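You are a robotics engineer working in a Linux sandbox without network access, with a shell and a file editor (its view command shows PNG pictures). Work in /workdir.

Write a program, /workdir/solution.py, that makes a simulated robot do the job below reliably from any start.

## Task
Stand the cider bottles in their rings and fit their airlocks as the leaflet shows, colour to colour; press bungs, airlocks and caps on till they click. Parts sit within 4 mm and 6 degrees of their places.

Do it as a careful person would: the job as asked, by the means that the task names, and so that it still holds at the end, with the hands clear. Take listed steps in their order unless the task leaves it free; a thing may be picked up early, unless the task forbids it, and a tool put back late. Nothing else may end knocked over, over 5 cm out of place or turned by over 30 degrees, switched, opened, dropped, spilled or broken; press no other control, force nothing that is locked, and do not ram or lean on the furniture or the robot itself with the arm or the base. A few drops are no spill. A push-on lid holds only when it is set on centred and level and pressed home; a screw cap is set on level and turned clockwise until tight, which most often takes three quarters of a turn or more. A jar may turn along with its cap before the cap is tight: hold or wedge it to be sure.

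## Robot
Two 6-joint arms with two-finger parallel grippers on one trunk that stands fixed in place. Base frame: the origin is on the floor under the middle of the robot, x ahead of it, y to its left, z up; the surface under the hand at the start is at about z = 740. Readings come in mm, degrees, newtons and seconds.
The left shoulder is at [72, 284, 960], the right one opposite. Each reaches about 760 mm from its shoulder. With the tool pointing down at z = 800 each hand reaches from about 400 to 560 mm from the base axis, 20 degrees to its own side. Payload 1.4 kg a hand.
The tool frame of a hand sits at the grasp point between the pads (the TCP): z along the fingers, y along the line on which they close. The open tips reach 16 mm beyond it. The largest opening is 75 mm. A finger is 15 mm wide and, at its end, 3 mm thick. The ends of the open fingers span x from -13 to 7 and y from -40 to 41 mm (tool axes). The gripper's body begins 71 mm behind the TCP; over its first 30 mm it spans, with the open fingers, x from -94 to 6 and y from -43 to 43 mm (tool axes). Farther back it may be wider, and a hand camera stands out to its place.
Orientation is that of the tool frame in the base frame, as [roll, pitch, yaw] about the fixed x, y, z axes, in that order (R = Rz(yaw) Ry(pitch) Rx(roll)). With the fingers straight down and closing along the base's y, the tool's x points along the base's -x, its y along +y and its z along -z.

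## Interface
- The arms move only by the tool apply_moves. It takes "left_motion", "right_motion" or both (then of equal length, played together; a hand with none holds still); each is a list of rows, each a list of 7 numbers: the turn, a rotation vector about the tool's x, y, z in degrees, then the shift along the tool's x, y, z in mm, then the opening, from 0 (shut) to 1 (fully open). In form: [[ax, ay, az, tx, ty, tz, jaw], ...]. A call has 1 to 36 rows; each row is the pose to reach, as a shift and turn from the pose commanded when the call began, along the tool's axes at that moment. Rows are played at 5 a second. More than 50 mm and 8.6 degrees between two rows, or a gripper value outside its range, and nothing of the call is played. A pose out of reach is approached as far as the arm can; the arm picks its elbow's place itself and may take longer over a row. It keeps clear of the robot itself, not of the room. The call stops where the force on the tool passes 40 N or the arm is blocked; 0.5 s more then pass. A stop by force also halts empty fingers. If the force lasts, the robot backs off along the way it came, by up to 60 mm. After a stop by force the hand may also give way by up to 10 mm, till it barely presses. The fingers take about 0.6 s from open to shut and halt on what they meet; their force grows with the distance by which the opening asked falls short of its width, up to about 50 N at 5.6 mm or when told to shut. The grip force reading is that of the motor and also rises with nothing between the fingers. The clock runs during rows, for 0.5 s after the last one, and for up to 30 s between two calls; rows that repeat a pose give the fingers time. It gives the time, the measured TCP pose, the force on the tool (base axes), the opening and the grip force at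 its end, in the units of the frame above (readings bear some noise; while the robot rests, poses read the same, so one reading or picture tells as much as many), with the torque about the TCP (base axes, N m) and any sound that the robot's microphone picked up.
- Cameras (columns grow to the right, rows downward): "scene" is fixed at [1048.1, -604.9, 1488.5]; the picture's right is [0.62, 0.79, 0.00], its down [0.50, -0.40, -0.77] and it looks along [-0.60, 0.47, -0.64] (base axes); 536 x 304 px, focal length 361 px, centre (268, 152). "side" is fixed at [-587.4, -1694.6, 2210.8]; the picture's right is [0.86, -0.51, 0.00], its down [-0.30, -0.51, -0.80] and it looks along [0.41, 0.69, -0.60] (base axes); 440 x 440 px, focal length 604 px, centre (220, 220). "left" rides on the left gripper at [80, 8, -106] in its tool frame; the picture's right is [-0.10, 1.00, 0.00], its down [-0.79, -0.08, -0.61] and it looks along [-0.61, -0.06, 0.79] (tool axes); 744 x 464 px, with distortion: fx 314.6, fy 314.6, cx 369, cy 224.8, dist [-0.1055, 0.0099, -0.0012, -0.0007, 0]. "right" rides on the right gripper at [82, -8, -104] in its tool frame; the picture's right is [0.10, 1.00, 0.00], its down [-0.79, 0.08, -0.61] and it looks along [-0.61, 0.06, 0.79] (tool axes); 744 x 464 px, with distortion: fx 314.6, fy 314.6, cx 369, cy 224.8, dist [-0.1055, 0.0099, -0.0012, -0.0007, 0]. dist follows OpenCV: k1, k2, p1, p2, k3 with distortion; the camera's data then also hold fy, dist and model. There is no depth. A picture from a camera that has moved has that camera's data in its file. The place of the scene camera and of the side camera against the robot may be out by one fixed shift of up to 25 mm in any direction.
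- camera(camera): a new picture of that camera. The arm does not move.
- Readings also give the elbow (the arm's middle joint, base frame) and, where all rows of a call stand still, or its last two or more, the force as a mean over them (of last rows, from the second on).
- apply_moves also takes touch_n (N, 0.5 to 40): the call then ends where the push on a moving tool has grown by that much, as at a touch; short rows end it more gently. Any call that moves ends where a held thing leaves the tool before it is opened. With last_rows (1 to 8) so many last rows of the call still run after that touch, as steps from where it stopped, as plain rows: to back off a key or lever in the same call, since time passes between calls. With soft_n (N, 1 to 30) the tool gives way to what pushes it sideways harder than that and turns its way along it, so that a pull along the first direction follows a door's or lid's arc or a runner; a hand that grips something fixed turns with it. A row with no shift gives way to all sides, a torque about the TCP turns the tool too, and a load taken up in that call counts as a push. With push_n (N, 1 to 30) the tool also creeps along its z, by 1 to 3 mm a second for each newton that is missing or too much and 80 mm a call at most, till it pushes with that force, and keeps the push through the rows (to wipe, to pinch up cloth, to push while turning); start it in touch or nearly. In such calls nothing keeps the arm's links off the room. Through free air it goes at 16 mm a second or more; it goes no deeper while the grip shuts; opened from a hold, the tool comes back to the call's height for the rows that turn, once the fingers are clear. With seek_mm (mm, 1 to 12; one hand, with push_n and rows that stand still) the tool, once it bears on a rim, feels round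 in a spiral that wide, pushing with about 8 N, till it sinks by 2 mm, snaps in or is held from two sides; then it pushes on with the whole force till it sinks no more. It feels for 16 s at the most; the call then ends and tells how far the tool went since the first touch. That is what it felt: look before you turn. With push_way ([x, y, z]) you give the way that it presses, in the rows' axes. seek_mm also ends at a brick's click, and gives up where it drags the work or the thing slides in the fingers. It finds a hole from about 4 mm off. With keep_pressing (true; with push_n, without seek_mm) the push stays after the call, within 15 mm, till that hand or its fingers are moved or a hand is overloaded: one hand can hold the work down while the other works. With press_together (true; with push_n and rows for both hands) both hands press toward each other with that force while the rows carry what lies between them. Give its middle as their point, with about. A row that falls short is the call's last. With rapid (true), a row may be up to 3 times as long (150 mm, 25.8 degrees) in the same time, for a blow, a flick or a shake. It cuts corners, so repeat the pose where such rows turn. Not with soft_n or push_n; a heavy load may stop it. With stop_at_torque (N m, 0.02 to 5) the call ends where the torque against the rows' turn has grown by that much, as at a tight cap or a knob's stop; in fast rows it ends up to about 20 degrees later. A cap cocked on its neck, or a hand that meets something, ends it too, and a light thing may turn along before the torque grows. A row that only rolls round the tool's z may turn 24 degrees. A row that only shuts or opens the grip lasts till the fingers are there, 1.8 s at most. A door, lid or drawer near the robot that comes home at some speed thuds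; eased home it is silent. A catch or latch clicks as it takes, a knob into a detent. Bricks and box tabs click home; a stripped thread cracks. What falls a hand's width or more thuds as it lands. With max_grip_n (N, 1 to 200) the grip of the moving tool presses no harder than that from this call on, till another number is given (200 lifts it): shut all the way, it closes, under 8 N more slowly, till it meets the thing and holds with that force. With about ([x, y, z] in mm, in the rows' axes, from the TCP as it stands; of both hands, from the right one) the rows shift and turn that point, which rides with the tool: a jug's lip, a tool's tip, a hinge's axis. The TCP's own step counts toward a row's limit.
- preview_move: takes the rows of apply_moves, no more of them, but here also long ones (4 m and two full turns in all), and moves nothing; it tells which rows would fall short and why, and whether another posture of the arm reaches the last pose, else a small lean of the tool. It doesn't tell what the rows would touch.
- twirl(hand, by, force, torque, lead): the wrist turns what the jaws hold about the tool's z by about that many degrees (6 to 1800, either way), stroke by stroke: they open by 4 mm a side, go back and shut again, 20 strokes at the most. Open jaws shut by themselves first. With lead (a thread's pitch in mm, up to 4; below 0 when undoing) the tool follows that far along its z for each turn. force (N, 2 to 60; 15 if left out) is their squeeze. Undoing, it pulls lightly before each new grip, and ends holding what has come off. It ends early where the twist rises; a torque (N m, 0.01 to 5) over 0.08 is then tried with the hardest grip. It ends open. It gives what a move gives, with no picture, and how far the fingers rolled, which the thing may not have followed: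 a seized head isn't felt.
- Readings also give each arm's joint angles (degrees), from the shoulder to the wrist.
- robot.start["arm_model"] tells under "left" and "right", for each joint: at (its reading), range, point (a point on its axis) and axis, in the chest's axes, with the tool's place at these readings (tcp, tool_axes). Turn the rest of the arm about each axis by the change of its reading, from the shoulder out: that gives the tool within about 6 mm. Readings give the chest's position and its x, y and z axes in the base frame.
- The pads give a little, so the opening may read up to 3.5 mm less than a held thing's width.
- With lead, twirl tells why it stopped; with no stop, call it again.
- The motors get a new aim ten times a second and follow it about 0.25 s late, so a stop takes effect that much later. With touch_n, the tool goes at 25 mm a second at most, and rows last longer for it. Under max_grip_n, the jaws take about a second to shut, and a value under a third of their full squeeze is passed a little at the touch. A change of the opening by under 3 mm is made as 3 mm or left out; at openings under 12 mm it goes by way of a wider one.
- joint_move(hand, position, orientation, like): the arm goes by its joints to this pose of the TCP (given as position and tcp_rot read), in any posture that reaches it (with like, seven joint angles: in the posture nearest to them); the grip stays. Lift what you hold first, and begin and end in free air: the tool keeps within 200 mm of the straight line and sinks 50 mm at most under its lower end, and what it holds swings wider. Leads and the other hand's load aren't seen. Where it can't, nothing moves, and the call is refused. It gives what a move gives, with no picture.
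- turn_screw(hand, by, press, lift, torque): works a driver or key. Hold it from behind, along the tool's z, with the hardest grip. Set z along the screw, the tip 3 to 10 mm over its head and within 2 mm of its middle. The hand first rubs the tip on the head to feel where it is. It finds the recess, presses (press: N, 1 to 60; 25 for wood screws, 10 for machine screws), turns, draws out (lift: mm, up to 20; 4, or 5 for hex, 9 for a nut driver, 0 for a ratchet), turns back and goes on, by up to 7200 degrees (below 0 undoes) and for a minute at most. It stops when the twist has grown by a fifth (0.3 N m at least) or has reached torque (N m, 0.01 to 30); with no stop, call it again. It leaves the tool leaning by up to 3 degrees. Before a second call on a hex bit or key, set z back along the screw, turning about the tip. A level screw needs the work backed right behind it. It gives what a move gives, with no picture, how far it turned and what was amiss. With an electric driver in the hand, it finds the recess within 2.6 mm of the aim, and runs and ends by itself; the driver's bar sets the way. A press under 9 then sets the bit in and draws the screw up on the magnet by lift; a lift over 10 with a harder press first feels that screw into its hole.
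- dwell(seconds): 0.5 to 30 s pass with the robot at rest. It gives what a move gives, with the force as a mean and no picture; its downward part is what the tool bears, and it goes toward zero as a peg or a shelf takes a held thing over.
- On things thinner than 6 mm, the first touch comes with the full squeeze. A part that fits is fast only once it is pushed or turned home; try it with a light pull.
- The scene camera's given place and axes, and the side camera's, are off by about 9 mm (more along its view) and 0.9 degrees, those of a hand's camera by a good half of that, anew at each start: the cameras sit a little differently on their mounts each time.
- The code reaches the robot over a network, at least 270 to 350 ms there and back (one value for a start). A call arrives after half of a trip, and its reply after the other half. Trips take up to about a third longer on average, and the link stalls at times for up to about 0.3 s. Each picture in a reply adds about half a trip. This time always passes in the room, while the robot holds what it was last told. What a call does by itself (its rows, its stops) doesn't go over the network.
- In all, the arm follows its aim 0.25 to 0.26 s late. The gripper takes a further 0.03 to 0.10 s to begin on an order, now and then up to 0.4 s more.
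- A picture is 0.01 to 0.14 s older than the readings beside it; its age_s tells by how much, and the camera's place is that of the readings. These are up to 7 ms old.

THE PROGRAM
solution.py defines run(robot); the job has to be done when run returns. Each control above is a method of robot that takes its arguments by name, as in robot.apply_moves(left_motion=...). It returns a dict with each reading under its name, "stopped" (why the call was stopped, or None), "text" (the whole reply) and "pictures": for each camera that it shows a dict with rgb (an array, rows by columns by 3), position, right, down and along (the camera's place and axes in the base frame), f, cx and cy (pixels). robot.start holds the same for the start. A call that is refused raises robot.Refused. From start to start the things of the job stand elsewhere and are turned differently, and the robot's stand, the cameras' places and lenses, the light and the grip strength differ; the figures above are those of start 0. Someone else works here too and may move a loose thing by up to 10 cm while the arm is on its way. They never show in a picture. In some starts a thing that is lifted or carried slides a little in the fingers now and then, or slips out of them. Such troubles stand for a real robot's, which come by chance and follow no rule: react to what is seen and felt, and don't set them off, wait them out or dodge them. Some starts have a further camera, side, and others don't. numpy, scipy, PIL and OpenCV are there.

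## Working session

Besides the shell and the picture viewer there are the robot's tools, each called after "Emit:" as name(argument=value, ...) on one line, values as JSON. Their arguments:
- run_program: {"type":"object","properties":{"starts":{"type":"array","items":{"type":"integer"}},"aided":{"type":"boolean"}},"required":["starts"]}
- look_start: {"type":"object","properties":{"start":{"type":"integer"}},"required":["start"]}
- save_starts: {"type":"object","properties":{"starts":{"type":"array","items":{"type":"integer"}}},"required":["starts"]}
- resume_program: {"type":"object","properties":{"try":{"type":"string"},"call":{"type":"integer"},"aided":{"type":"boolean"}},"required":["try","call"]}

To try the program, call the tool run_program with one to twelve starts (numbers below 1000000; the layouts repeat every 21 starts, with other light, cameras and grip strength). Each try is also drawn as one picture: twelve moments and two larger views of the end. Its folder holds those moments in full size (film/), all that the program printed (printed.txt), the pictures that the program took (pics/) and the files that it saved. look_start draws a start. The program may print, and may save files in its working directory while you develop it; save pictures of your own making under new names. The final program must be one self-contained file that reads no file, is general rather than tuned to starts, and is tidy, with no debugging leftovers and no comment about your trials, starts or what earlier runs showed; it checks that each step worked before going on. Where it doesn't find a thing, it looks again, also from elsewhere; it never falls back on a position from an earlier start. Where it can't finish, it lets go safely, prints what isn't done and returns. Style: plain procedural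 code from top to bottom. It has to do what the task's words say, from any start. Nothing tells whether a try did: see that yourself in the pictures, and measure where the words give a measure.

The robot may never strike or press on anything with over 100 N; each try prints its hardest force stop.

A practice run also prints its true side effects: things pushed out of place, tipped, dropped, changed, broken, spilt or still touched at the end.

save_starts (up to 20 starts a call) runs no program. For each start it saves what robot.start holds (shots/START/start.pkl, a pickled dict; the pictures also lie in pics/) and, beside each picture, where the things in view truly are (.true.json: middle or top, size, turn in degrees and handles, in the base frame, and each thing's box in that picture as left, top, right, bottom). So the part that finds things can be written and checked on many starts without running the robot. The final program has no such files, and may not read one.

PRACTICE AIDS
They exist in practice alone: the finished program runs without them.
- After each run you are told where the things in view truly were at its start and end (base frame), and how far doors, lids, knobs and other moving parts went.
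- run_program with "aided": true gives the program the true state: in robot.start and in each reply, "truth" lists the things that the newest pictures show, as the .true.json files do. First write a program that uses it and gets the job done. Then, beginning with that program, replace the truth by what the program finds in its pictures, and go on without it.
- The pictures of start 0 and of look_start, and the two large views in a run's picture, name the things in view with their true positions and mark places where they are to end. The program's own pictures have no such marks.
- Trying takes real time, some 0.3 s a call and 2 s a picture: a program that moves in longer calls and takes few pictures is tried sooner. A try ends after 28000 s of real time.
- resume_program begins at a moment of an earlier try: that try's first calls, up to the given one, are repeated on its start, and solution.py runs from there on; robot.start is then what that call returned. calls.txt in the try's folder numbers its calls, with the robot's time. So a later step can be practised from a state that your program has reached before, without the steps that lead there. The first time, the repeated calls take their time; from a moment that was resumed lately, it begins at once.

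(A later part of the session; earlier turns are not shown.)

Emit:
run_program(starts=[222,250,228,252,253,256,258,260], aided=true)

```text
start 222: the program ran to its end; ended at 1315 s after 665 calls; force stops 0; side effects: none; picture: runs/031_start222/film.png
truly, at the start (base frame, mm): red trial bottle middle [574.0, 340.0, 812.0], turned 86.0 degrees; airlock float middle [717.0, -146.0, 762.0], turned 38.0 degrees; green trial bottle middle [366.0, 151.0, 812.0], turned -94.0 degrees; airlock float middle [294.0, -199.0, 762.0], turned -13.0 degrees; blue trial bottle middle [342.0, 282.0, 812.0], turned -137.0 degrees; airlock float middle [463.0, -109.0, 762.0], turned -97.0 degrees; red bung middle [544.0, -436.0, 753.0], turned -117.0 degrees; red airlock middle [570.0, -104.0, 757.0], turned -97.0 degrees; red airlock cap middle [445.0, -227.0, 747.0], turned 168.0 degrees; green bung middle [764.0, -349.0, 753.0], turned -106.0 degrees; green airlock middle [726.0, -391.0, 757.0], turned 14.0 degrees; green airlock cap middle [627.0, -37.0, 747.0], turned 1.0 degrees; blue bung middle [487.0, -367.0, 753.0], turned -8.0 degrees; blue airlock middle [621.0, 68.0, 757.0], turned 118.0 degrees; blue airlock cap middle [387.0, -125.0, 747.0], turned -24.0 degrees; airlock rack middle [589.0, -213.0, 755.0], turned -89.0 degrees
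truly, at the end (base frame, mm): red trial bottle middle [500.0, 199.0, 832.0], turned 67.0 degrees; airlock float middle [502.0, 200.0, 959.0], turned 78.0 degrees; green trial bottle middle [500.0, 100.0, 832.0], turned -92.0 degrees; airlock float middle [497.0, 2.0, 959.0], turned 8.0 degrees; blue trial bottle middle [499.0, 0.0, 832.0], turned -161.0 degrees; airlock float middle [499.0, 101.0, 959.0], turned -92.0 degrees; red bung middle [500.0, 199.0, 906.0], turned -34.0 degrees; red airlock middle [500.0, 199.0, 944.0], turned 85.0 degrees; red airlock cap middle [500.0, 199.0, 983.0], turned -151.0 degrees; green bung middle [500.0, 100.0, 906.0], turned -50.0 degrees; green airlock middle [500.0, 100.0, 944.0], turned 158.0 degrees; green airlock cap middle [500.0, 100.0, 983.0], turned 8.0 degrees; blue bung middle [499.0, 0.0, 906.0], turned 35.0 degrees; blue airlock middle [499.0, 0.0, 944.0], turned 127.0 degrees; blue airlock cap middle [499.0, 0.0, 983.0], turned -5.0 degrees
blue bottle: it lies badly in the fingers
All three bottles are fitted.
calls 665 pics 152 t 1315 cpu 90

start 250: the program ran to its end; ended at 1311 s after 729 calls; force stops 0; side effects: none; picture: runs/031_start250/film.png
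truly, at the start (base frame, mm): red trial bottle middle [348.0, 501.0, 812.0], turned 9.0 degrees; airlock float middle [498.0, -273.0, 762.0], turned -152.0 degrees; green trial bottle middle [624.0, 633.0, 812.0], turned -71.0 degrees; airlock float middle [566.0, -27.0, 762.0], turned -78.0 degrees; blue trial bottle middle [404.0, 318.0, 812.0], turned 80.0 degrees; airlock float middle [677.0, 190.0, 762.0], turned -31.0 degrees; red bung middle [536.0, -145.0, 753.0], turned 51.0 degrees; red airlock middle [344.0, 147.0, 757.0], turned -27.0 degrees; red airlock cap middle [602.0, 209.0, 747.0], turned 49.0 degrees; green bung middle [658.0, -212.0, 753.0], turned -32.0 degrees; green airlock middle [721.0, -47.0, 757.0], turned 86.0 degrees; green airlock cap middle [513.0, 52.0, 747.0], turned 76.0 degrees; blue bung middle [388.0, -103.0, 753.0], turned 89.0 degrees; blue airlock middle [424.0, -222.0, 757.0], turned -141.0 degrees; blue airlock cap middle [383.0, 95.0, 747.0], turned 146.0 degrees
truly, at the end (base frame, mm): red trial bottle middle [499.0, 399.0, 832.0], turned -14.0 degrees; green trial bottle middle [498.0, 299.0, 832.0], turned -56.0 degrees; airlock float middle [496.0, 299.0, 959.0], turned -55.0 degrees; blue trial bottle middle [498.0, 200.0, 832.0], turned 64.0 degrees; airlock float middle [500.0, 398.0, 959.0], turned -9.0 degrees; red bung middle [499.0, 399.0, 906.0], turned 107.0 degrees; red airlock middle [499.0, 399.0, 944.0], turned -153.0 degrees; red airlock cap middle [499.0, 399.0, 983.0], turned 71.0 degrees; green bung middle [498.0, 299.0, 906.0], turned 65.0 degrees; green airlock middle [498.0, 299.0, 944.0], turned 167.0 degrees; green airlock cap middle [498.0, 299.0, 983.0], turned 105.0 degrees; blue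 bung middle [498.0, 200.0, 906.0], turned 127.0 degrees; blue airlock middle [498.0, 200.0, 944.0], turned 177.0 degrees; blue airlock cap middle [498.0, 200.0, 983.0], turned 166.0 degrees
All three bottles are fitted.
calls 729 pics 162 t 1311 cpu 83

start 228: the program ran to its end; ended at 1346 s after 708 calls; force stops 0; side effects: none; picture: runs/031_start228/film.png
truly, at the start (base frame, mm): red trial bottle middle [401.0, 384.0, 812.0], turned 25.0 degrees; airlock float middle [664.0, -67.0, 762.0], turned -143.0 degrees; green trial bottle middle [539.0, 309.0, 812.0], turned 108.0 degrees; airlock float middle [518.0, -112.0, 762.0], turned -142.0 degrees; blue trial bottle middle [390.0, 160.0, 812.0], turned -61.0 degrees; airlock float middle [276.0, -287.0, 762.0], turned -173.0 degrees; red bung middle [569.0, -361.0, 753.0], turned 17.0 degrees; red airlock middle [515.0, -422.0, 757.0], turned -15.0 degrees; red airlock cap middle [748.0, -91.0, 747.0], turned -9.0 degrees; green bung middle [464.0, -206.0, 753.0], turned 49.0 degrees; green airlock middle [587.0, 106.0, 757.0], turned -54.0 degrees; green airlock cap middle [589.0, -9.0, 747.0], turned 171.0 degrees; blue bung middle [630.0, -332.0, 753.0], turned 129.0 degrees; blue airlock middle [428.0, -434.0, 757.0], turned -48.0 degrees; blue airlock cap middle [378.0, -227.0, 747.0], turned -43.0 degrees
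truly, at the end (base frame, mm): red trial bottle middle [500.0, 199.0, 832.0], turned -3.0 degrees; airlock float middle [499.0, 200.0, 959.0], turned -94.0 degrees; green trial bottle middle [500.0, 99.0, 832.0], turned 82.0 degrees; airlock float middle [500.0, 99.0, 959.0], turned -132.0 degrees; blue trial bottle middle [500.0, -1.0, 832.0], turned -81.0 degrees; airlock float middle [499.0, -2.0, 959.0], turned -136.0 degrees; red bung middle [500.0, 199.0, 906.0], turned 82.0 degrees; red airlock middle [500.0, 199.0, 944.0], turned -142.0 degrees; red airlock cap middle [500.0, 199.0, 983.0], turned 74.0 degrees; green bung middle [500.0, 99.0, 906.0], turned 68.0 degrees; green airlock middle [500.0, 99.0, 944.0], turned 165.0 degrees; green airlock cap middle [500.0, 99.0, 983.0], turned -129.0 degrees; blue bung middle [500.0, -1.0, 906.0], turned 167.0 degrees; blue airlock middle [500.0, -1.0, 944.0], turned -149.0 degrees; blue airlock cap middle [500.0, -1.0, 983.0], turned -21.0 degrees
red bung: it has moved
red airlock: it has moved
All three bottles are fitted.
calls 708 pics 156 t 1346 cpu 91

start 252: the program ran to its end; ended at 2206 s after 875 calls; force stops 0; side effects: none; picture: runs/031_start252/film.png
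truly, at the start (base frame, mm): red trial bottle middle [316.0, 210.0, 812.0], turned -42.0 degrees; airlock float middle [316.0, -224.0, 762.0], turned 169.0 degrees; green trial bottle middle [641.0, -34.0, 812.0], turned 47.0 degrees; airlock float middle [488.0, -501.0, 762.0], turned 174.0 degrees; blue trial bottle middle [628.0, 107.0, 812.0], turned 46.0 degrees; airlock float middle [739.0, -301.0, 762.0], turned -62.0 degrees; red bung middle [262.0, -297.0, 753.0], turned -41.0 degrees; red airlock middle [524.0, -539.0, 757.0], turned 75.0 degrees; red airlock cap middle [336.0, -394.0, 747.0], turned -163.0 degrees; green bung middle [321.0, -492.0, 753.0], turned -78.0 degrees; green airlock middle [522.0, -249.0, 757.0], turned -110.0 degrees; green airlock cap middle [495.0, -595.0, 747.0], turned 54.0 degrees; blue bung middle [532.0, -426.0, 753.0], turned -126.0 degrees; blue airlock middle [599.0, -146.0, 757.0], turned -10.0 degrees; blue airlock cap middle [463.0, -331.0, 747.0], turned 29.0 degrees
truly, at the end (base frame, mm): red trial bottle middle [498.0, 49.0, 832.0], turned -67.0 degrees; airlock float middle [316.0, -224.0, 762.0], turned 169.0 degrees; green trial bottle middle [500.0, -51.0, 832.0], turned 52.0 degrees; airlock float middle [488.0, -501.0, 762.0], turned 174.0 degrees; blue trial bottle middle [501.0, -150.0, 832.0], turned 29.0 degrees; airlock float middle [739.0, -301.0, 762.0], turned -62.0 degrees; red bung middle [262.0, -297.0, 753.0], turned -41.0 degrees; red airlock middle [524.0, -539.0, 757.0], turned 75.0 degrees; red airlock cap middle [336.0, -394.0, 747.0], turned -163.0 degrees; green bung middle [321.0, -492.0, 753.0], turned -78.0 degrees; green airlock middle [522.0, -249.0, 757.0], turned -110.0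 degrees; green airlock cap middle [495.0, -595.0, 747.0], turned 54.0 degrees; blue bung middle [532.0, -426.0, 753.0], turned -126.0 degrees; blue airlock middle [599.0, -146.0, 757.0], turned -10.0 degrees; blue airlock cap middle [463.0, -331.0, 747.0], turned 29.0 degrees
blue bottle: it does not stand in its ring
blue bottle: it has moved
blue bottle: it is not where it was
blue bottle: it is not where it was
blue bottle: it is not where it was
blue bottle: it is not where it was
blue bottle: it is not where it was
blue bottle: it is not where it was
blue bottle: it is not where it was
blue bottle: it is not where it was
blue bottle: it is not where it was
Not fitted: blue bottle, red bung, green bung, blue bung, red cap, green cap, blue cap, red airlock, green air
calls 875 pics 348 t 2206 cpu 104

start 253: the program ran to its end; ended at 2588 s after 1150 calls; force stops 0; side effects: none; picture: runs/031_start253/film.png
truly, at the start (base frame, mm): red trial bottle middle [383.0, 270.0, 812.0], turned 114.0 degrees; airlock float middle [385.0, 109.0, 762.0], turned 156.0 degrees; green trial bottle middle [633.0, 67.0, 812.0], turned -15.0 degrees; airlock float middle [437.0, -283.0, 762.0], turned 41.0 degrees; blue trial bottle middle [666.0, 365.0, 812.0], turned 40.0 degrees; airlock float middle [503.0, -267.0, 762.0], turned 58.0 degrees; red bung middle [576.0, -28.0, 753.0], turned -114.0 degrees; red airlock middle [452.0, -200.0, 757.0], turned -46.0 degrees; red airlock cap middle [372.0, -11.0, 747.0], turned -5.0 degrees; green bung middle [728.0, -132.0, 753.0], turned -27.0 degrees; green airlock middle [400.0, -365.0, 757.0], turned 130.0 degrees; green airlock cap middle [285.0, -328.0, 747.0], turned 9.0 degrees; blue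 bung middle [694.0, -278.0, 753.0], turned -174.0 degrees; blue airlock middle [339.0, -335.0, 757.0], turned -46.0 degrees; blue airlock cap middle [672.0, -54.0, 747.0], turned 130.0 degrees
truly, at the end (base frame, mm): red trial bottle middle [499.0, 200.0, 832.0], turned 106.0 degrees; airlock float middle [499.0, 2.0, 959.0], turned 156.0 degrees; green trial bottle middle [500.0, 100.0, 832.0], turned -17.0 degrees; airlock float middle [500.0, 100.0, 959.0], turned 56.0 degrees; blue trial bottle middle [499.0, 1.0, 832.0], turned -1.0 degrees; airlock float middle [500.0, 200.0, 959.0], turned 117.0 degrees; red bung middle [499.0, 200.0, 906.0], turned -38.0 degrees; red airlock middle [499.0, 200.0, 944.0], turned 175.0 degrees; red airlock cap middle [499.0, 200.0, 983.0], turned 28.0 degrees; green bung middle [500.0, 100.0, 906.0], turned -5.0 degrees; green airlock middle [500.0, 100.0, 944.0], turned -147.0 degrees; green airlock cap middle [500.0, 100.0, 983.0], turned 55.0 degrees; blue bung middle [499.0, 1.0, 906.0], turned -144.0 degrees; blue airlock middle [499.0, 1.0, 944.0], turned 157.0 degrees; blue airlock cap middle [498.0, -1.0, 987.0], turned 143.0 degrees; airlock rack middle [610.0, -200.0, 755.0], turned -90.0 degrees
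green bung: the fingers missed it
green bung: the fingers missed it
blue bung: it is not where it was
blue cap: it sits askew
blue cap: it is not where it was
blue cap: not found
blue cap: not found
blue cap: not found
blue cap: not found
blue cap: not found
DEV CAP
calls 1150 pics 317 t 2588 cpu 94

start 256: the program ran to its end; ended at 1344 s after 756 calls; force stops 0; side effects: none; picture: runs/031_start256/film.png
truly, at the start (base frame, mm): red trial bottle middle [329.0, 678.0, 812.0], turned 75.0 degrees; airlock float middle [726.0, 338.0, 762.0], turned -26.0 degrees; green trial bottle middle [-4.0, 742.0, 812.0], turned 27.0 degrees; airlock float middle [488.0, 293.0, 762.0], turned 170.0 degrees; blue trial bottle middle [74.0, 649.0, 812.0], turned -171.0 degrees; airlock float middle [388.0, 488.0, 762.0], turned -143.0 degrees; red bung middle [565.0, 44.0, 753.0], turned 175.0 degrees; red airlock middle [415.0, 274.0, 757.0], turned -98.0 degrees; red airlock cap middle [762.0, 189.0, 747.0], turned 41.0 degrees; green bung middle [542.0, 524.0, 753.0], turned 126.0 degrees; green airlock middle [520.0, 426.0, 757.0], turned 73.0 degrees; green airlock cap middle [508.0, 204.0, 747.0], turned 159.0 degrees; blue bung middle [418.0, 106.0, 753.0], turned -105.0 degrees; blue airlock middle [488.0, 600.0, 758.0], turned 126.0 degrees; blue airlock cap middle [484.0, 545.0, 747.0], turned 132.0 degrees; airlock rack middle [608.0, 325.0, 755.0], turned -45.0 degrees
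truly, at the end (base frame, mm): red trial bottle middle [247.0, 529.0, 832.0], turned 71.0 degrees; airlock float middle [248.0, 531.0, 959.0], turned 53.0 degrees; green trial bottle middle [319.0, 459.0, 832.0], turned -41.0 degrees; airlock float middle [318.0, 459.0, 959.0], turned -154.0 degrees; blue trial bottle middle [388.0, 388.0, 832.0], turned 117.0 degrees; airlock float middle [385.0, 388.0, 959.0], turned -138.0 degrees; red bung middle [247.0, 529.0, 906.0], turned -106.0 degrees; red airlock middle [247.0, 529.0, 944.0], turned -129.0 degrees; red airlock cap middle [247.0, 529.0, 983.0], turned 102.0 degrees; green bung middle [319.0, 459.0, 906.0], turned 134.0 degrees; green airlock middle [319.0, 459.0, 944.0], turned -174.0 degrees; green airlock cap middle [319.0, 459.0, 983.0], turned -157.0 degrees; blue bung middle [388.0, 388.0, 906.0], turned -52.0 degrees; blue airlock middle [388.0, 388.0, 944.0], turned -153.0 degrees; blue airlock cap middle [388.0, 388.0, 983.0], turned 107.0 degrees
green airlock: it does not go in
All three bottles are fitted.
calls 756 pics 169 t 1344 cpu 89

start 258: the program ran to its end; ended at 147 s after 61 calls; force stops 2, the hardest at 76 N; side effects: none; picture: runs/031_start258/film.png
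truly, at the start (base frame, mm): red trial bottle middle [300.0, 390.0, 812.0], turned -46.0 degrees; airlock float middle [599.0, 64.0, 762.0], turned -158.0 degrees; green trial bottle middle [401.0, 257.0, 812.0], turned 152.0 degrees; airlock float middle [691.0, -13.0, 762.0], turned 84.0 degrees; blue trial bottle middle [698.0, 323.0, 812.0], turned 107.0 degrees; airlock float middle [610.0, -109.0, 762.0], turned 139.0 degrees; red bung middle [452.0, -256.0, 753.0], turned -89.0 degrees; red airlock middle [652.0, -178.0, 757.0], turned -95.0 degrees; red airlock cap middle [518.0, -227.0, 747.0], turned -147.0 degrees; green bung middle [556.0, -467.0, 753.0], turned -137.0 degrees; green airlock middle [502.0, -369.0, 757.0], turned 85.0 degrees; green airlock cap middle [460.0, -497.0, 747.0], turned 53.0 degrees; blue bung middle [442.0, -347.0, 753.0], turned -4.0 degrees; blue airlock middle [689.0, -285.0, 757.0], turned -83.0 degrees; blue airlock cap middle [299.0, -242.0, 747.0], turned 108.0 degrees; airlock rack middle [598.0, -297.0, 755.0], turned -90.0 degrees
truly, at the end (base frame, mm): red trial bottle middle [300.0, 390.0, 812.0], turned -46.0 degrees; airlock float middle [599.0, 64.0, 762.0], turned -158.0 degrees; green trial bottle middle [401.0, 257.0, 812.0], turned 152.0 degrees; airlock float middle [691.0, -13.0, 762.0], turned 84.0 degrees; blue trial bottle middle [698.0, 323.0, 812.0], turned 107.0 degrees; airlock float middle [610.0, -109.0, 762.0], turned 139.0 degrees; red bung middle [452.0, -256.0, 753.0], turned -89.0 degrees; red airlock middle [652.0, -178.0, 757.0], turned -95.0 degrees; red airlock cap middle [518.0, -227.0, 747.0], turned -147.0 degrees; green bung middle [556.0, -467.0, 753.0], turned -137.0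 degrees; green airlock middle [502.0, -369.0, 757.0], turned 85.0 degrees; green airlock cap middle [460.0, -497.0, 747.0], turned 53.0 degrees; blue bung middle [442.0, -347.0, 753.0], turned -4.0 degrees; blue airlock middle [689.0, -285.0, 757.0], turned -83.0 degrees; blue airlock cap middle [299.0, -242.0, 747.0], turned 108.0 degrees
white float: stopped in row 1 (right hand): the force on the tool passed its limit at 76 N (the readings are f
drawing back: stopped in row 3 (right hand): the force on the tool passed its limit at 40 N (the readings are 
white float: the arm is off its course
white float: the arm is off its course
white float: something is in the way
blue bottle: stopped in row 31 (right hand): the arm was blocked; the commanded pose is now the measured one
blue bottle: out of reach
green bottle: out of reach
green bottle: out of reach
red bottle: out of reach
red bottle: out of reach
blue bottle: out of reach
blue bottle: out of reach
green bottle: out of reach
green bottle: out of reach
red bottle: out of reach
red bottle: out of reach
DEV CAP
calls 61 pics 21 t 147 cpu 25

start 260: the program ran to its end; ended at 1260 s after 679 calls; force stops 0; side effects: none; picture: runs/031_start260/film.png
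truly, at the start (base frame, mm): red trial bottle middle [348.0, 626.0, 812.0], turned 42.0 degrees; airlock float middle [365.0, -272.0, 762.0], turned -139.0 degrees; green trial bottle middle [353.0, 196.0, 812.0], turned 69.0 degrees; airlock float middle [689.0, 47.0, 762.0], turned -157.0 degrees; blue trial bottle middle [405.0, 333.0, 812.0], turned -5.0 degrees; airlock float middle [488.0, -81.0, 762.0], turned 90.0 degrees; red bung middle [570.0, -301.0, 753.0], turned 9.0 degrees; red airlock middle [659.0, 167.0, 757.0], turned 130.0 degrees; red airlock cap middle [385.0, -124.0, 747.0], turned -171.0 degrees; green bung middle [670.0, -42.0, 753.0], turned 92.0 degrees; green airlock middle [685.0, -281.0, 757.0], turned -129.0 degrees; green airlock cap middle [413.0, -38.0, 747.0], turned 127.0 degrees; blue bung middle [703.0, -166.0, 753.0], turned -35.0 degrees; blue airlock middle [504.0, -159.0, 757.0], turned -33.0 degrees; blue airlock cap middle [637.0, -328.0, 747.0], turned 175.0 degrees; airlock rack middle [580.0, -92.0, 755.0], turned -104.0 degrees
truly, at the end (base frame, mm): red trial bottle middle [500.0, 300.0, 832.0], turned 23.0 degrees; airlock float middle [498.0, 101.0, 959.0], turned -111.0 degrees; green trial bottle middle [499.0, 200.0, 832.0], turned 76.0 degrees; airlock float middle [497.0, 300.0, 959.0], turned -94.0 degrees; blue trial bottle middle [500.0, 99.0, 832.0], turned -35.0 degrees; airlock float middle [497.0, 198.0, 959.0], turned 119.0 degrees; red bung middle [500.0, 300.0, 906.0], turned 95.0 degrees; red airlock middle [500.0, 300.0, 944.0], turned -167.0 degrees; red airlock cap middle [500.0, 300.0, 983.0], turned -118.0 degrees; green bung middle [499.0, 200.0, 906.0], turned 100.0 degrees;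 green airlock middle [499.0, 200.0, 944.0], turned 165.0 degrees; green airlock cap middle [499.0, 200.0, 983.0], turned 158.0 degrees; blue bung middle [500.0, 99.0, 906.0], turned -5.0 degrees; blue airlock middle [500.0, 99.0, 944.0], turned 139.0 degrees; blue airlock cap middle [500.0, 99.0, 983.0], turned -141.0 degrees
All three bottles are fitted.
calls 679 pics 143 t 1260 cpu 76
```

```bash
cd /workdir; cat mock.out | cut -c1-200 | tail -50; wc -l src/*.py
```

```text
L0 bot-g:r42 bot-b:l46 bot-r:r36 bun-b:r16 bun-g:r24 bun-r:l36 air-b:r24> air-b:r-24 air-g:r12> air-g:r-24 air-r:r16> air-r:l-24 flo-w:r48 flo-w:r32 flo-w:r28 cap-g:r32 cap-b:r28 cap-r:r38 OK | 390c 2
L1 bun-r:r24> bot-g:l36 bot-b:l36 bot-r:l36 bun-r:l16 bun-g:r44~11> bun-g:l20 bun-b:r36 air-r:r16> air-r:l-24 air-g:r-24 air-b:r16> air-b:l-24 flo-w:r16> flo-w:l24 flo-w:r48 flo-w:r36 cap-b:r40 cap-r:
L2 cap-b:l24> flo-w:l16> flo-w:l44> bot-r:l44 bot-b:l36 bot-g:l32 bun-r:l54 bun-b:l28 bun-g:l28 air-r:l28b10s15h42> air-r:l-24 air-g:r16b10s0h72> air-g:l-16 air-b:l44> air-b:l-16 flo-w:l24 flo-w:l24 f
L3 bot-g:l36 bot-b:l36 bot-r:l32 bun-r:r42> bun-r:l16 bun-g:r38 bun-b:r28 air-b:r44> air-b:r-24 air-g:r46b0s-15h72> air-g:l-16 air-r:r16> air-r:l-24 flo-w:l28 flo-w:r48 flo-w:r36 cap-b:r40 cap-r:r16> 
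L4 bot-r:l36 bot-g:l32 bot-b:l32 bun-r:l20 bun-g:l16 bun-b:l16 air-b:l-12 air-g:l16> LIMIT4 air-g:l-24 air-r:l-20 flo-w:l44 flo-w:l16 flo-w:l-16 LIMIT8> NOPATH[ 30. 384. 817.  40. -16.  -0.][-26. 358.
L5 bot-g:l36 bot-r:l36 bot-b:l36 flo-w:r46> bun-r:r54> bun-r:l16 bun-g:l42 bun-b:l16 air-r:r24b-10s0h15> air-r:l-20 air-b:l28b0s15h56> air-b:l-24 air-g:r32> air-g:l-12 flo-w:l20 flo-w:l28 flo-w:l24 ca
L6 flo-w:r46> bot-b:l44 bot-g:l36 bot-r:l32 bun-g:r24 bun-r:r36 bun-b:r16 air-b:r32> air-b:r-24 air-r:r28> air-r:l-24 air-g:r-24 flo-w:l32 flo-w:l50 flo-w:r28 cap-r:r44 cap-g:r32 cap-b:r24 OK | 394c 2
L7 LIMIT10 bot-b:l38 bot-g:l36 bot-r:l36 bun-b:r48> bun-b:l16 bun-g:l56~6 bun-r:l16 air-g:r50b10s-15h72> air-g:l-24 air-b:l44b0s15h42> air-b:l-16 air-r:r16> air-r:l-24 flo-w:l48 flo-w:l20 flo-w:l32 ca
L8 air-r:l32> flo-w:l44> bot-r:l36 bot-b:l36 bot-g:l32 bun-g:l52 bun-b:r48 bun-r:r16> bun-r:l16 air-r:l-20 air-g:r54> air-g:l-24 air-b:r24b0s0h15> air-b:l-24 flo-w:l24 flo-w:l28 flo-w:l38 cap-b:r48 ca
L9 bot-g:l36 bot-b:r36 bot-r:l32 bun-b:r56 bun-g:r38 bun-r:r16> bun-r:l16 air-g:r40> air-g:l-24 air-r:r16> air-r:l-12 air-b:r-24 flo-w:r54> flo-w:l28 flo-w:r48 flo-w:l38 cap-g:l28 cap-r:l52 cap-b:l36 
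L10 bot-g:l36 bot-b:l36 bot-r:l36 bun-r:l40 bun-g:l32 bun-b:l20 air-r:l16b10s0h72> air-r:l-24 air-g:l0> air-g:l-24 air-b:l24> air-b:l-24 flo-w:l20 flo-w:l20 flo-w:l16 cap-b:l32 cap-r:l20 cap-g:l16 OK 
L11 bot-b:l42> bot-g:l38 bot-r:l36 bot-b:r36 bun-r:r50 bun-g:r28 bun-b:r24 air-g:r20> air-g:r-24 air-r:r-16 air-b:r-16 flo-w:r50 flo-w:r38 flo-w:r32 cap-b:r32 cap-g:r36 cap-r:l40 OK | 381c 2333r 110p 
L12 air-b:l32b-10s-15h42> bot-r:l36 bot-g:l36 bot-b:l32 bun-g:r54 bun-r:r16> bun-r:l20 bun-b:r24 air-b:l-12 air-g:r48> air-g:l-24 air-r:r20b-10s0h15> air-r:l-24 flo-w:r46> flo-w:l28 flo-w:l32 flo-w:l3
L13 bot-g:l56 bot-b:l36 bot-r:l36 bun-b:r28 bun-g:l32 bun-r:l20 air-b:r50b10s15h42> air-b:r-24 air-g:r38> air-g:l-24 air-r:r16> air-r:l-24 flo-w:r56> flo-w:l28 flo-w:r48 flo-w:r36 cap-b:r32 cap-r:l28 
L14 cap-b:l38> flo-w:l20> bot-b:l40 bot-r:l36 bot-g:l36 bun-r:r50> bun-r:l16 bun-g:l36 bun-b:l20 air-r:l50b-10s-30h56> air-r:l-16 air-g:r16> air-g:l-20 air-b:l16> air-b:l-24 flo-w:l28 flo-w:l38 flo-w:
L15 bot-g:r42 bot-b:l46 bot-r:l36 bun-r:r44 bun-g:r32 bun-b:r16 air-r:r32> air-r:l-24 air-g:r20> air-g:r-24 air-b:r16> air-b:r-24 flo-w:r56 flo-w:r42 flo-w:r28 cap-g:r32 cap-b:r28 cap-r:l32 OK | 390c 
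L16 cap-g:l32> cap-b:l20> air-b:l42> bot-b:l36 bot-g:l36 bot-r:l36 bun-r:r16> bun-r:l16 bun-g:l32 bun-b:l20 air-b:l-12 air-g:l28> air-g:l-16 air-r:r16b0s15h72> air-r:l-20 flo-w:r50> flo-w:l24 flo-w:r1
L17 cap-b:l44> flo-w:l36> flo-w:l20> bot-b:l36 bot-r:l36 bot-g:l36 bun-g:l52 bun-b:l50 bun-r:l20 air-r:r28> air-r:l-12 air-b:l20> air-b:l-16 air-g:l-24 flo-w:l28 flo-w:l28 flo-w:l46 cap-b:l28 cap-r:l4
L18 TOWcap[-55.  37.  46.][-37. -33.  -0.] cap-g:r32> air-g:l32> bot-g:l36 bot-b:r36 bot-r:l36 bun-b:r28 bun-r:r16> bun-r:l16 bun-g:r38 air-g:r-24 air-r:r16> air-r:l-24 air-b:r-24 flo-w:r40> flo-w:l28
L19 cap-r:l16> flo-w:l36> bot-g:l44 bot-r:l36 bot-b:l36 bun-g:r28> bun-g:l16 bun-r:l38 bun-b:l16 air-g:r50b20s15h42> air-g:l-24 air-r:l16> air-r:l-16 air-b:r16> air-b:l-24 flo-w:l24 flo-w:l28 flo-w:l5
L20 bot-b:l38 bot-r:l36 bot-g:r36 bun-g:r36 bun-r:r36 bun-b:r16 air-r:r12> air-r:l-16 air-g:r16> air-g:l-24 air-b:r12> air-b:r-24 flo-w:r50 flo-w:l54 flo-w:r28 cap-b:r24 cap-r:l28 cap-g:r32 OK | 395c 
L0 bot-g:r38 bot-b:l46 bot-r:r36 bun-b:r16 bun-g:r20 bun-r:l36 air-b:r16> air-b:r-24 air-g:r12> air-g:r-24 air-r:r16> air-r:l-24 flo-w:r44 flo-w:r28 flo-w:r24 cap-g:r28 cap-b:r24 cap-r:r36 OK | 392c 2
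L1 bun-r:r24> bot-g:l36 bot-b:l36 bot-r:l36 bun-r:l16 bun-g:r44 bun-b:r32 air-r:r16> air-r:l-24 air-g:r-24 air-b:r16> air-b:r-24 flo-w:r16> flo-w:l24 flo-w:r46 flo-w:r36 cap-b:r38 cap-r:l24 cap-g:l44 
L2 cap-b:l24> flo-w:l16> flo-w:l44> bot-r:l44 bot-b:l36 bot-g:l32 bun-r:l54 bun-b:l28 LIMIT5 bun-g:l28 air-r:l32b10s15h42> air-r:l-24 air-g:r16b10s0h72> air-g:l-24 air-b:l44> air-b:l-16 flo-w:l28 flo-
L3 bot-g:l36 bot-b:l36 bot-r:l32 bun-r:r40> bun-r:l16 bun-g:r38 bun-b:l24 air-b:r44> air-b:l-20 air-g:r52b10s-15h56> air-g:l-20 air-r:r16> air-r:l-20 flo-w:l24 flo-w:r48 flo-w:r36 cap-b:r40 cap-r:r16>
L4 TOWcap[-100.    0.   58.][-49.   8.   0.] bot-r:l36 bot-g:l32 bot-b:l32 bun-r:l24 bun-g:l16 bun-b:l16 air-b:l-28 air-g:l16> air-g:l-24 air-r:l-12 flo-w:l46 flo-w:l20 flo-w:l-16 LIMIT6> flo-w:l20 ca
L5 bot-g:l36 bot-r:l36 bot-b:l36 flo-w:r44> bun-r:r54> bun-r:l16 bun-g:l42 bun-b:l16 air-r:r20b-10s0h21> air-r:l-24 air-b:l32b0s15h42> air-b:l-24 air-g:r40> air-g:l-12 flo-w:l24 flo-w:l28 NOPATH[  4. 
L6 flo-w:l50> bot-b:l38 bot-g:l36 bot-r:l32 bun-g:r28 bun-r:r38 bun-b:r20 air-b:r40> air-b:r-16 air-r:r36> air-r:l-24 air-g:r-24 flo-w:l28 flo-w:l38 flo-w:r32 cap-r:r46 cap-g:r36 cap-b:r28 OK | 392c 2
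L7 LIMIT10 bot-b:l36 bot-g:l36 bot-r:l36 bun-b:r42> bun-b:l16 bun-g:l56 LIMIT7 LIMIT5 bun-r:l16 LIMIT7 air-g:r42b10s-15h72> air-g:l-20 air-b:l40b0s15h42> air-b:l-20 air-r:r16> air-r:l-24 flo-w:l46 flo
L8 air-r:l36> flo-w:l50> bot-r:l36 bot-b:l36 bot-g:l32 bun-g:l54 bun-b:r42 bun-r:r16> bun-r:l16 air-r:l-20 LIMIT5 air-g:r48> air-g:l-24 air-b:r24b0s0h15> air-b:l-24 flo-w:l24 flo-w:l28 flo-w:l40 cap-b
L9 bot-g:l36 bot-b:r36 bot-r:l32 bun-b:l56 bun-g:r38 bun-r:r16> bun-r:l16 air-g:r24b10s15h42> air-g:l-24 air-r:r16> air-r:l-20 air-b:r-24 flo-w:r54> flo-w:l24 flo-w:r48 flo-w:l36 cap-g:l28 cap-r:l52 c
L10 bot-g:l36 bot-b:l36 bot-r:l36 bun-r:l50 bun-g:l38 bun-b:l24 air-r:l42b10s15h72> air-r:l-24 air-g:l8b0s15h42> air-g:l-24 air-b:l16> air-b:l-16 flo-w:l24 LIMIT7 flo-w:l24 flo-w:l24 cap-b:l38 cap-r:l
L11 bot-b:l40> bot-g:l38 bot-r:l36 bot-b:r36 bun-r:r50 bun-g:r28 bun-b:r24 air-g:r24> air-g:r-24 air-r:r16> air-r:l-24 air-b:r-16 flo-w:r50 flo-w:r38 flo-w:r32 cap-b:r32 cap-g:r36 cap-r:l40 OK | 389c 
L12 air-b:l36> bot-r:l36 bot-g:l36 bot-b:l32 bun-g:r56 bun-r:r16> bun-r:l16 bun-b:r28 air-b:l-16 air-g:r52> air-g:l-24 air-r:r24b-10s0h15> air-r:l-24 flo-w:r46> flo-w:l24 flo-w:l28 flo-w:l36 cap-g:r44
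L13 flo-w:l32> bot-g:l56 bot-b:l38 bot-r:l36 bun-b:r28 bun-g:l32 bun-r:l20 air-b:r44b10s30h56> air-b:r-24 air-g:r42> air-g:l-24 air-r:r16> air-r:l-12 flo-w:l28 flo-w:r56~4> flo-w:l32 flo-w:r38 cap-b:r
L14 cap-b:l40> flo-w:l20> bot-b:l40 bot-r:l36 bot-g:l36 bun-r:r50> bun-r:l16 bun-g:l36 bun-b:l20 air-r:l50b-10s-30h56> air-r:l-16 air-g:r16> air-g:l-24 air-b:l16> air-b:l-24 flo-w:l28 flo-w:l38 flo-w:
L15 bot-g:r42 bot-b:l46 bot-r:l36 bun-r:r44 bun-g:r32 bun-b:r16 air-r:r28> air-r:l-24 air-g:r20> air-g:r-24 air-b:r16> air-b:r-24 flo-w:r56 flo-w:r42 flo-w:r28 cap-g:r28 cap-b:r28 cap-r:l28 OK | 393c 
L16 cap-g:l46> cap-b:l20> air-b:l40> bot-b:l36 bot-g:l36 bot-r:l36 bun-r:r16> bun-r:l16 bun-g:l32 bun-b:l20 air-b:l-12 air-g:l24> air-g:l-20 air-r:r16b0s15h72> air-r:l-24 flo-w:r48> flo-w:l24 flo-w:r1
L17 cap-b:l36> flo-w:l28> flo-w:l16> bot-b:l36 bot-r:l36 bot-g:l36 bun-g:l46 bun-b:l44 bun-r:l16 air-r:r36> air-r:l-24 air-b:l16> air-b:l-24 air-g:l-24 flo-w:l24 flo-w:l24 flo-w:l40 LIMIT5 cap-b:l24 c
L18 cap-g:r24> air-g:l28> bot-g:l36 bot-b:r36 bot-r:l36 bun-b:r24 bun-r:r16> bun-r:l16 bun-g:r36 air-g:l-12 air-r:r16> air-r:l-24 air-b:r-24 flo-w:r36> flo-w:l24 flo-w:l32 flo-w:l36 cap-g:l28 cap-r:r5
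L19 cap-r:l16> flo-w:l32> bot-g:l44 bot-r:l36 bot-b:l36 bun-g:r28> bun-g:l16 bun-r:l38 bun-b:l16 air-g:r54b10s15h42> air-g:l-12 air-r:l16> air-r:l-24 air-b:r16> air-b:l-16 flo-w:l24 flo-w:l28 flo-w:l5
L20 bot-b:l38 bot-r:l36 bot-g:r36 bun-g:r36 bun-r:r36 bun-b:r16 air-r:r12> air-r:l-16 air-g:r16> air-g:l-24 air-b:r12> air-b:r-24 flo-w:r56 flo-w:l56 flo-w:r28 cap-b:r24 cap-r:l28 cap-g:r32 OK | 399c 
   232 src/1_model.py
   451 src/2_see.py
   320 src/3_find.py
   483 src/4_plan.py
   258 src/5_move.py
   426 src/6_job.py
  2170 total
```

```bash
cd /workdir; cat src/1_model.py
```

```text
"""Stand the cider bottles in their rings and fit bungs, airlocks, floats and caps to them.

The hand cameras match outlines of known shapes; one Kalman filter keeps the poses of all things
together with the errors of both arms and cameras.  Units: mm, degrees, newtons; base frame.
"""
import cv2
import numpy as np

X, Y, Z = np.eye(3)
TABLE = 740.0
TRAY = TABLE + 20
COLOURS = ("red", "green", "blue")
HUES = (None, *COLOURS, "yellow", "white")
STEPS = ("bottle", "bung", "airlock", "float", "cap")


class Record:
    """A plain bundle of named values."""

    def __init__(self, **values):
        vars(self).update(values)


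class Setback(Exception):
    """A step did not work; the message says how."""


world = Record()


# ---------------------------------------------------------------- geometry

def turn(vector):
    """Rotation matrix of a rotation vector."""
    return cv2.Rodrigues(np.radians(np.asarray(vector, float)))[0]


def angles(R):
    """Rotation vector of a rotation matrix."""
    return np.degrees(cv2.Rodrigues(np.ascontiguousarray(R))[0].ravel())


def norm(v):
    return np.sqrt((v * v).sum(-1))


def unit(v):
    return v / (norm(v)[..., None] + 1e-12)


def heading(v):
    return np.degrees(np.arctan2(v[..., 1], v[..., 0]))


def level(angle):
    """Horizontal unit vector(s) with this heading."""
    a = np.radians(angle)
    return np.stack([np.cos(a), np.sin(a), 0 * a], -1)


def wrap(angle):
    return (angle + 180) % 360 - 180


def between(a, b):
    return np.degrees(np.arccos(np.clip(unit(a) @ unit(b), -1, 1)))


def aligning(a, b):
    """The least rotation that takes direction a to direction b."""
    return turn(unit(np.cross(a, b)) * between(a, b))


def compose(a, b):
    """Pose b, given in the frame of pose a, in a's parent frame; a pose is (position, rotation)."""
    return a[0] + a[1] @ b[0], a[1] @ b[1]


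def invert(a):
    return -a[1].T @ a[0], a[1].T


def aimed(azimuth, tilt, bank=0.0):
    """Tool rotation(s): the fingers lean from straight down towards the azimuth; the jaws' line rises by the bank."""
    t, b = np.radians(tilt)[..., None], np.radians(bank)[..., None]
    ahead, left = level(azimuth), level(azimuth + 90)
    along = ahead * np.sin(t) + (left * np.sin(b) - Z * np.cos(b)) * np.cos(t)
    across = left * np.cos(b) + Z * np.sin(b) + 0 * t
    return np.stack([np.cross(across, along), across, along], -1)


def is_standing(pose):
    return abs(pose[1][2, 2]) > 0.75


def leaning(yaw, lean):
    """Rotation of a thing that leans back so far that its foot swings towards this heading."""
    return turn(Z * yaw) @ turn(Y * -lean)


# ---------------------------------------------------------------- arm

LINKS = np.array([[20, 0, 0], [0, 0, 264], [-60, 0, 245], [0, 0, 74], [0, 0, 0], [44, 0, 166.3]])
AXES = np.array([Z, Y, Y, Y, X, Z])
LIMITS = np.array([[-140, -85, 21, -85, -85, -115], [140, 115, 170, 85, 85, 115]])
MASSES = ((1.4, 1, 0.5), (1.0, 2, 0.5), (0.45, 2, 1), (0.4, 3, 1), (0.9, 5, 0.4))  # kg, link, share of it
COMPLIANCE = np.array([0.15, 0.15, 0.16, 3.8, 3.8, 3.8])  # degrees per N m

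# An arm's errors: joint offsets, passing joint play, sag per N m, shift and turn of its foot and of
# its camera, and the bias of edges in its pictures (px).
OFFSET, PLAY, SAG, FOOT, MOUNT = (slice(k, k + 6) for k in range(0, 30, 6))
BIAS, ERRORS = 30, 31
ERROR_MEAN = np.r_[0, 0.6, -1.3, 1.1, 0, 0, np.zeros(6), 0, 0.04, 0.06, 0.15, 0.4, 0,
                   0.5, 0.5, -5, -0.15, -0.85, 0, np.zeros(7)]
ERROR_SIGMA = np.r_[0.6, 0.7, 1.0, 2.8, 1.5, 2.5, 0.16, 0.1, 0.1, 0.15, 0.2, 0.2, 0, 0.04, 0.07, 0.25, 0.4, 0.1,
                    3, 3, 3.5, 0.3, 0.45, 0, 5.5, 5.5, 5.5, 0.4, 0.4, 0.4, 0.25]
HOME = np.array([0, 20, 80, 80, 0, 0.0])  # the posture round which the read position is about right


def chain(arm, q):
    """Joint origins (then the TCP), joint axes and the tool's rotation at joint angles q."""
    points, axes, R = [arm.base], [], np.eye(3)
    for angle, axis, link in zip(q, AXES, LINKS):
        axes.append(R @ axis)
        R = R @ turn(axis * angle)
        points.append(points[-1] + R @ link)
    return np.array(points), np.array(axes), R


def forward(arm, q):
    points, _, R = chain(arm, q)
    return points[-1], R


def inverse(arm, p, R):
    """Joint angles for tool pose(s); out of reach, the elbow's angle falls below its limit."""
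    wrist = p - R @ LINKS[5] - arm.base
    yaw = heading(wrist)
    ahead, left = (np.einsum("...i,...ij->...j", level(yaw + a), R) for a in (0, 90))
    bend = np.arcsin(np.clip(-left[..., 2], -1, 1))
    pitch = np.arctan2(ahead[..., 2], R[..., 2, 2]) % (2 * np.pi)
    roll = np.arctan2(left[..., 0], left[..., 1])
    out = norm(wrist[..., :2]) - LINKS[0, 0] - LINKS[3, 2] * np.sin(pitch)
    up = wrist[..., 2] - LINKS[3, 2] * np.cos(pitch)
    upper, fore = norm(LINKS[1]), norm(LINKS[2])
    fold = np.arccos(np.clip((out ** 2 + up ** 2 - upper ** 2 - fore ** 2) / (2 * upper * fore), -1, 1))
    shoulder = np.arctan2(out, up) - np.arctan2(fore * np.sin(fold), upper + fore * np.cos(fold))
    elbow = fold - np.arctan2(LINKS[2, 0], LINKS[2, 2])
    return np.degrees(np.stack([np.radians(yaw), shoulder, elbow, pitch - shoulder - elbow, bend, roll], -1))


def jacobian(arm, q, point):
    """Shift of a point on the tool (mm) and its turn (degrees) for each degree of each joint."""
    points, axes, _ = chain(arm, q)
    return np.hstack([np.radians(np.cross(axes, point - points[:6])), axes]).T


def weight_torques(arm, q):
    points, axes, _ = chain(arm, q)
    torques = np.zeros(6)
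    for mass, link, share in MASSES:
        centre = points[link] + share * (points[link + 1] - points[link])
        lever = centre - points[:link + 1]
        torques[:link + 1] += mass * 0.00981 * (lever[:, 0] * axes[:link + 1, 1] - lever[:, 1] * axes[:link + 1, 0])
    return torques


def joint_error(arm, q):
    """How far the joints truly stand from their readings q."""
    return arm.errors[OFFSET] + arm.errors[PLAY] + arm.errors[SAG] * weight_torques(arm, q)


def true_pose(arm, q):
    return compose(foot_error(arm), forward(arm, q + joint_error(arm, q)))


def foot_error(arm):
    R = turn(arm.errors[FOOT][3:])
    return arm.base + arm.errors[FOOT][:3] - R @ arm.base, R


# ---------------------------------------------------------------- shapes

def lathe(*profile):
    """Corner points of a convex piece with these (height, radius) rings."""
    return np.concatenate([r * level(np.arange(0, 360, 10.0)) + h * Z for h, r in profile])


def block(xs, ys, zs):
    return np.array([[x, y, z] for x in xs for y in ys for z in zs], float)


# Convex pieces from the foot up, each with whether it bears the thing's colour.
PIECES = {
    "ring": [(lathe((0, 37.5), (20, 37.5)), True)],
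    "bottle": [(lathe((0, 31), (25, 33)), False), (lathe((25, 33.1), (85, 33.1)), True),
               (lathe((85, 33.1), (100, 33), (122, 16)), False), (lathe((122, 16), (145, 17)), False)],
    "bung": [(lathe((0, 10.4), (3.3, 11.7), (12, 11.9)), True), (lathe((12, 17), (25.2, 17), (26, 16.2)), True)],
    "airlock": [(lathe((0, 2.8), (4, 4.3), (16, 4.4)), True), (lathe((16.2, 8.4), (30, 8.4)), True),
                (lathe((30.2, 12), (34.4, 17.1), (47, 17), (82, 16.9)), True)],
    "float": [(lathe((0, 11.2), (42, 11.1), (44, 9.7)), True)],
    "cap": [(lathe((0, 19.9), (12.5, 20), (14, 18.7)), True)],
    "rack": [(block((-90, 90), (-30, 30), (0, 29.9)), False), (block((-90, 90), (-30, 30), (30,)), True)],
}
# Cylinders (radius, from, to) that enclose each round thing.
CYLINDERS = {
    "ring": [(38, 0, 22)], "bottle": [(33, 0, 108), (25, 108, 118), (17, 118, 145)],
    "bung": [(11.5, 0, 12), (17, 12, 26)], "airlock": [(4.5, 0, 16), (8.5, 16, 30), (17, 30, 82)],
    "float": [(11, 0, 44)], "cap": [(20, 0, 14)],
}
LENGTH = {kind: pieces[-1][2] for kind, pieces in CYLINDERS.items()}
RADIUS = {kind: max(piece[0] for piece in pieces) for kind, pieces in CYLINDERS.items()}
FALLEN = {"bottle": (90,), "bung": (63, 90), "airlock": (90,), "float": (90,)}  # leans of things on their side
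SEAT = {"bottle": 0, "bung": 133, "airlock": 143, "float": 177, "cap": 216}     # height of each foot in a stack


def resting(kind, spot, yaw, lean):
    """The pose in which a thing, leaning so, touches the ground with its middle over the spot."""
    R = leaning(yaw, lean)
    lowest = min((points @ R[2]).min() for points, _ in PIECES[kind])
    return spot - R[:, 2] * [1, 1, 0] * LENGTH.get(kind, 0) / 2 - Z * lowest, R


# One finger in the tool frame, y from its pad: the outline near its tip, and its whole body.
FINGER_EDGE = np.array([[-25.9, 0, -10], [-6.15, 0, 14.8], [5.8, -0.2, 14], [5.8, 2.5, 14],
                        [5.8, 7.25, -12.7], [5.8, 16.55, -35]])
FINGER_BODY = np.vstack([FINGER_EDGE, block((6, -58), (0, 24), (-52, -70))])
PALM = block((6, -96), (-46, 46), (-68, -100))


def finger(points, width, side):
    return (points + Y * width / 2) * [1, side, 1]
```

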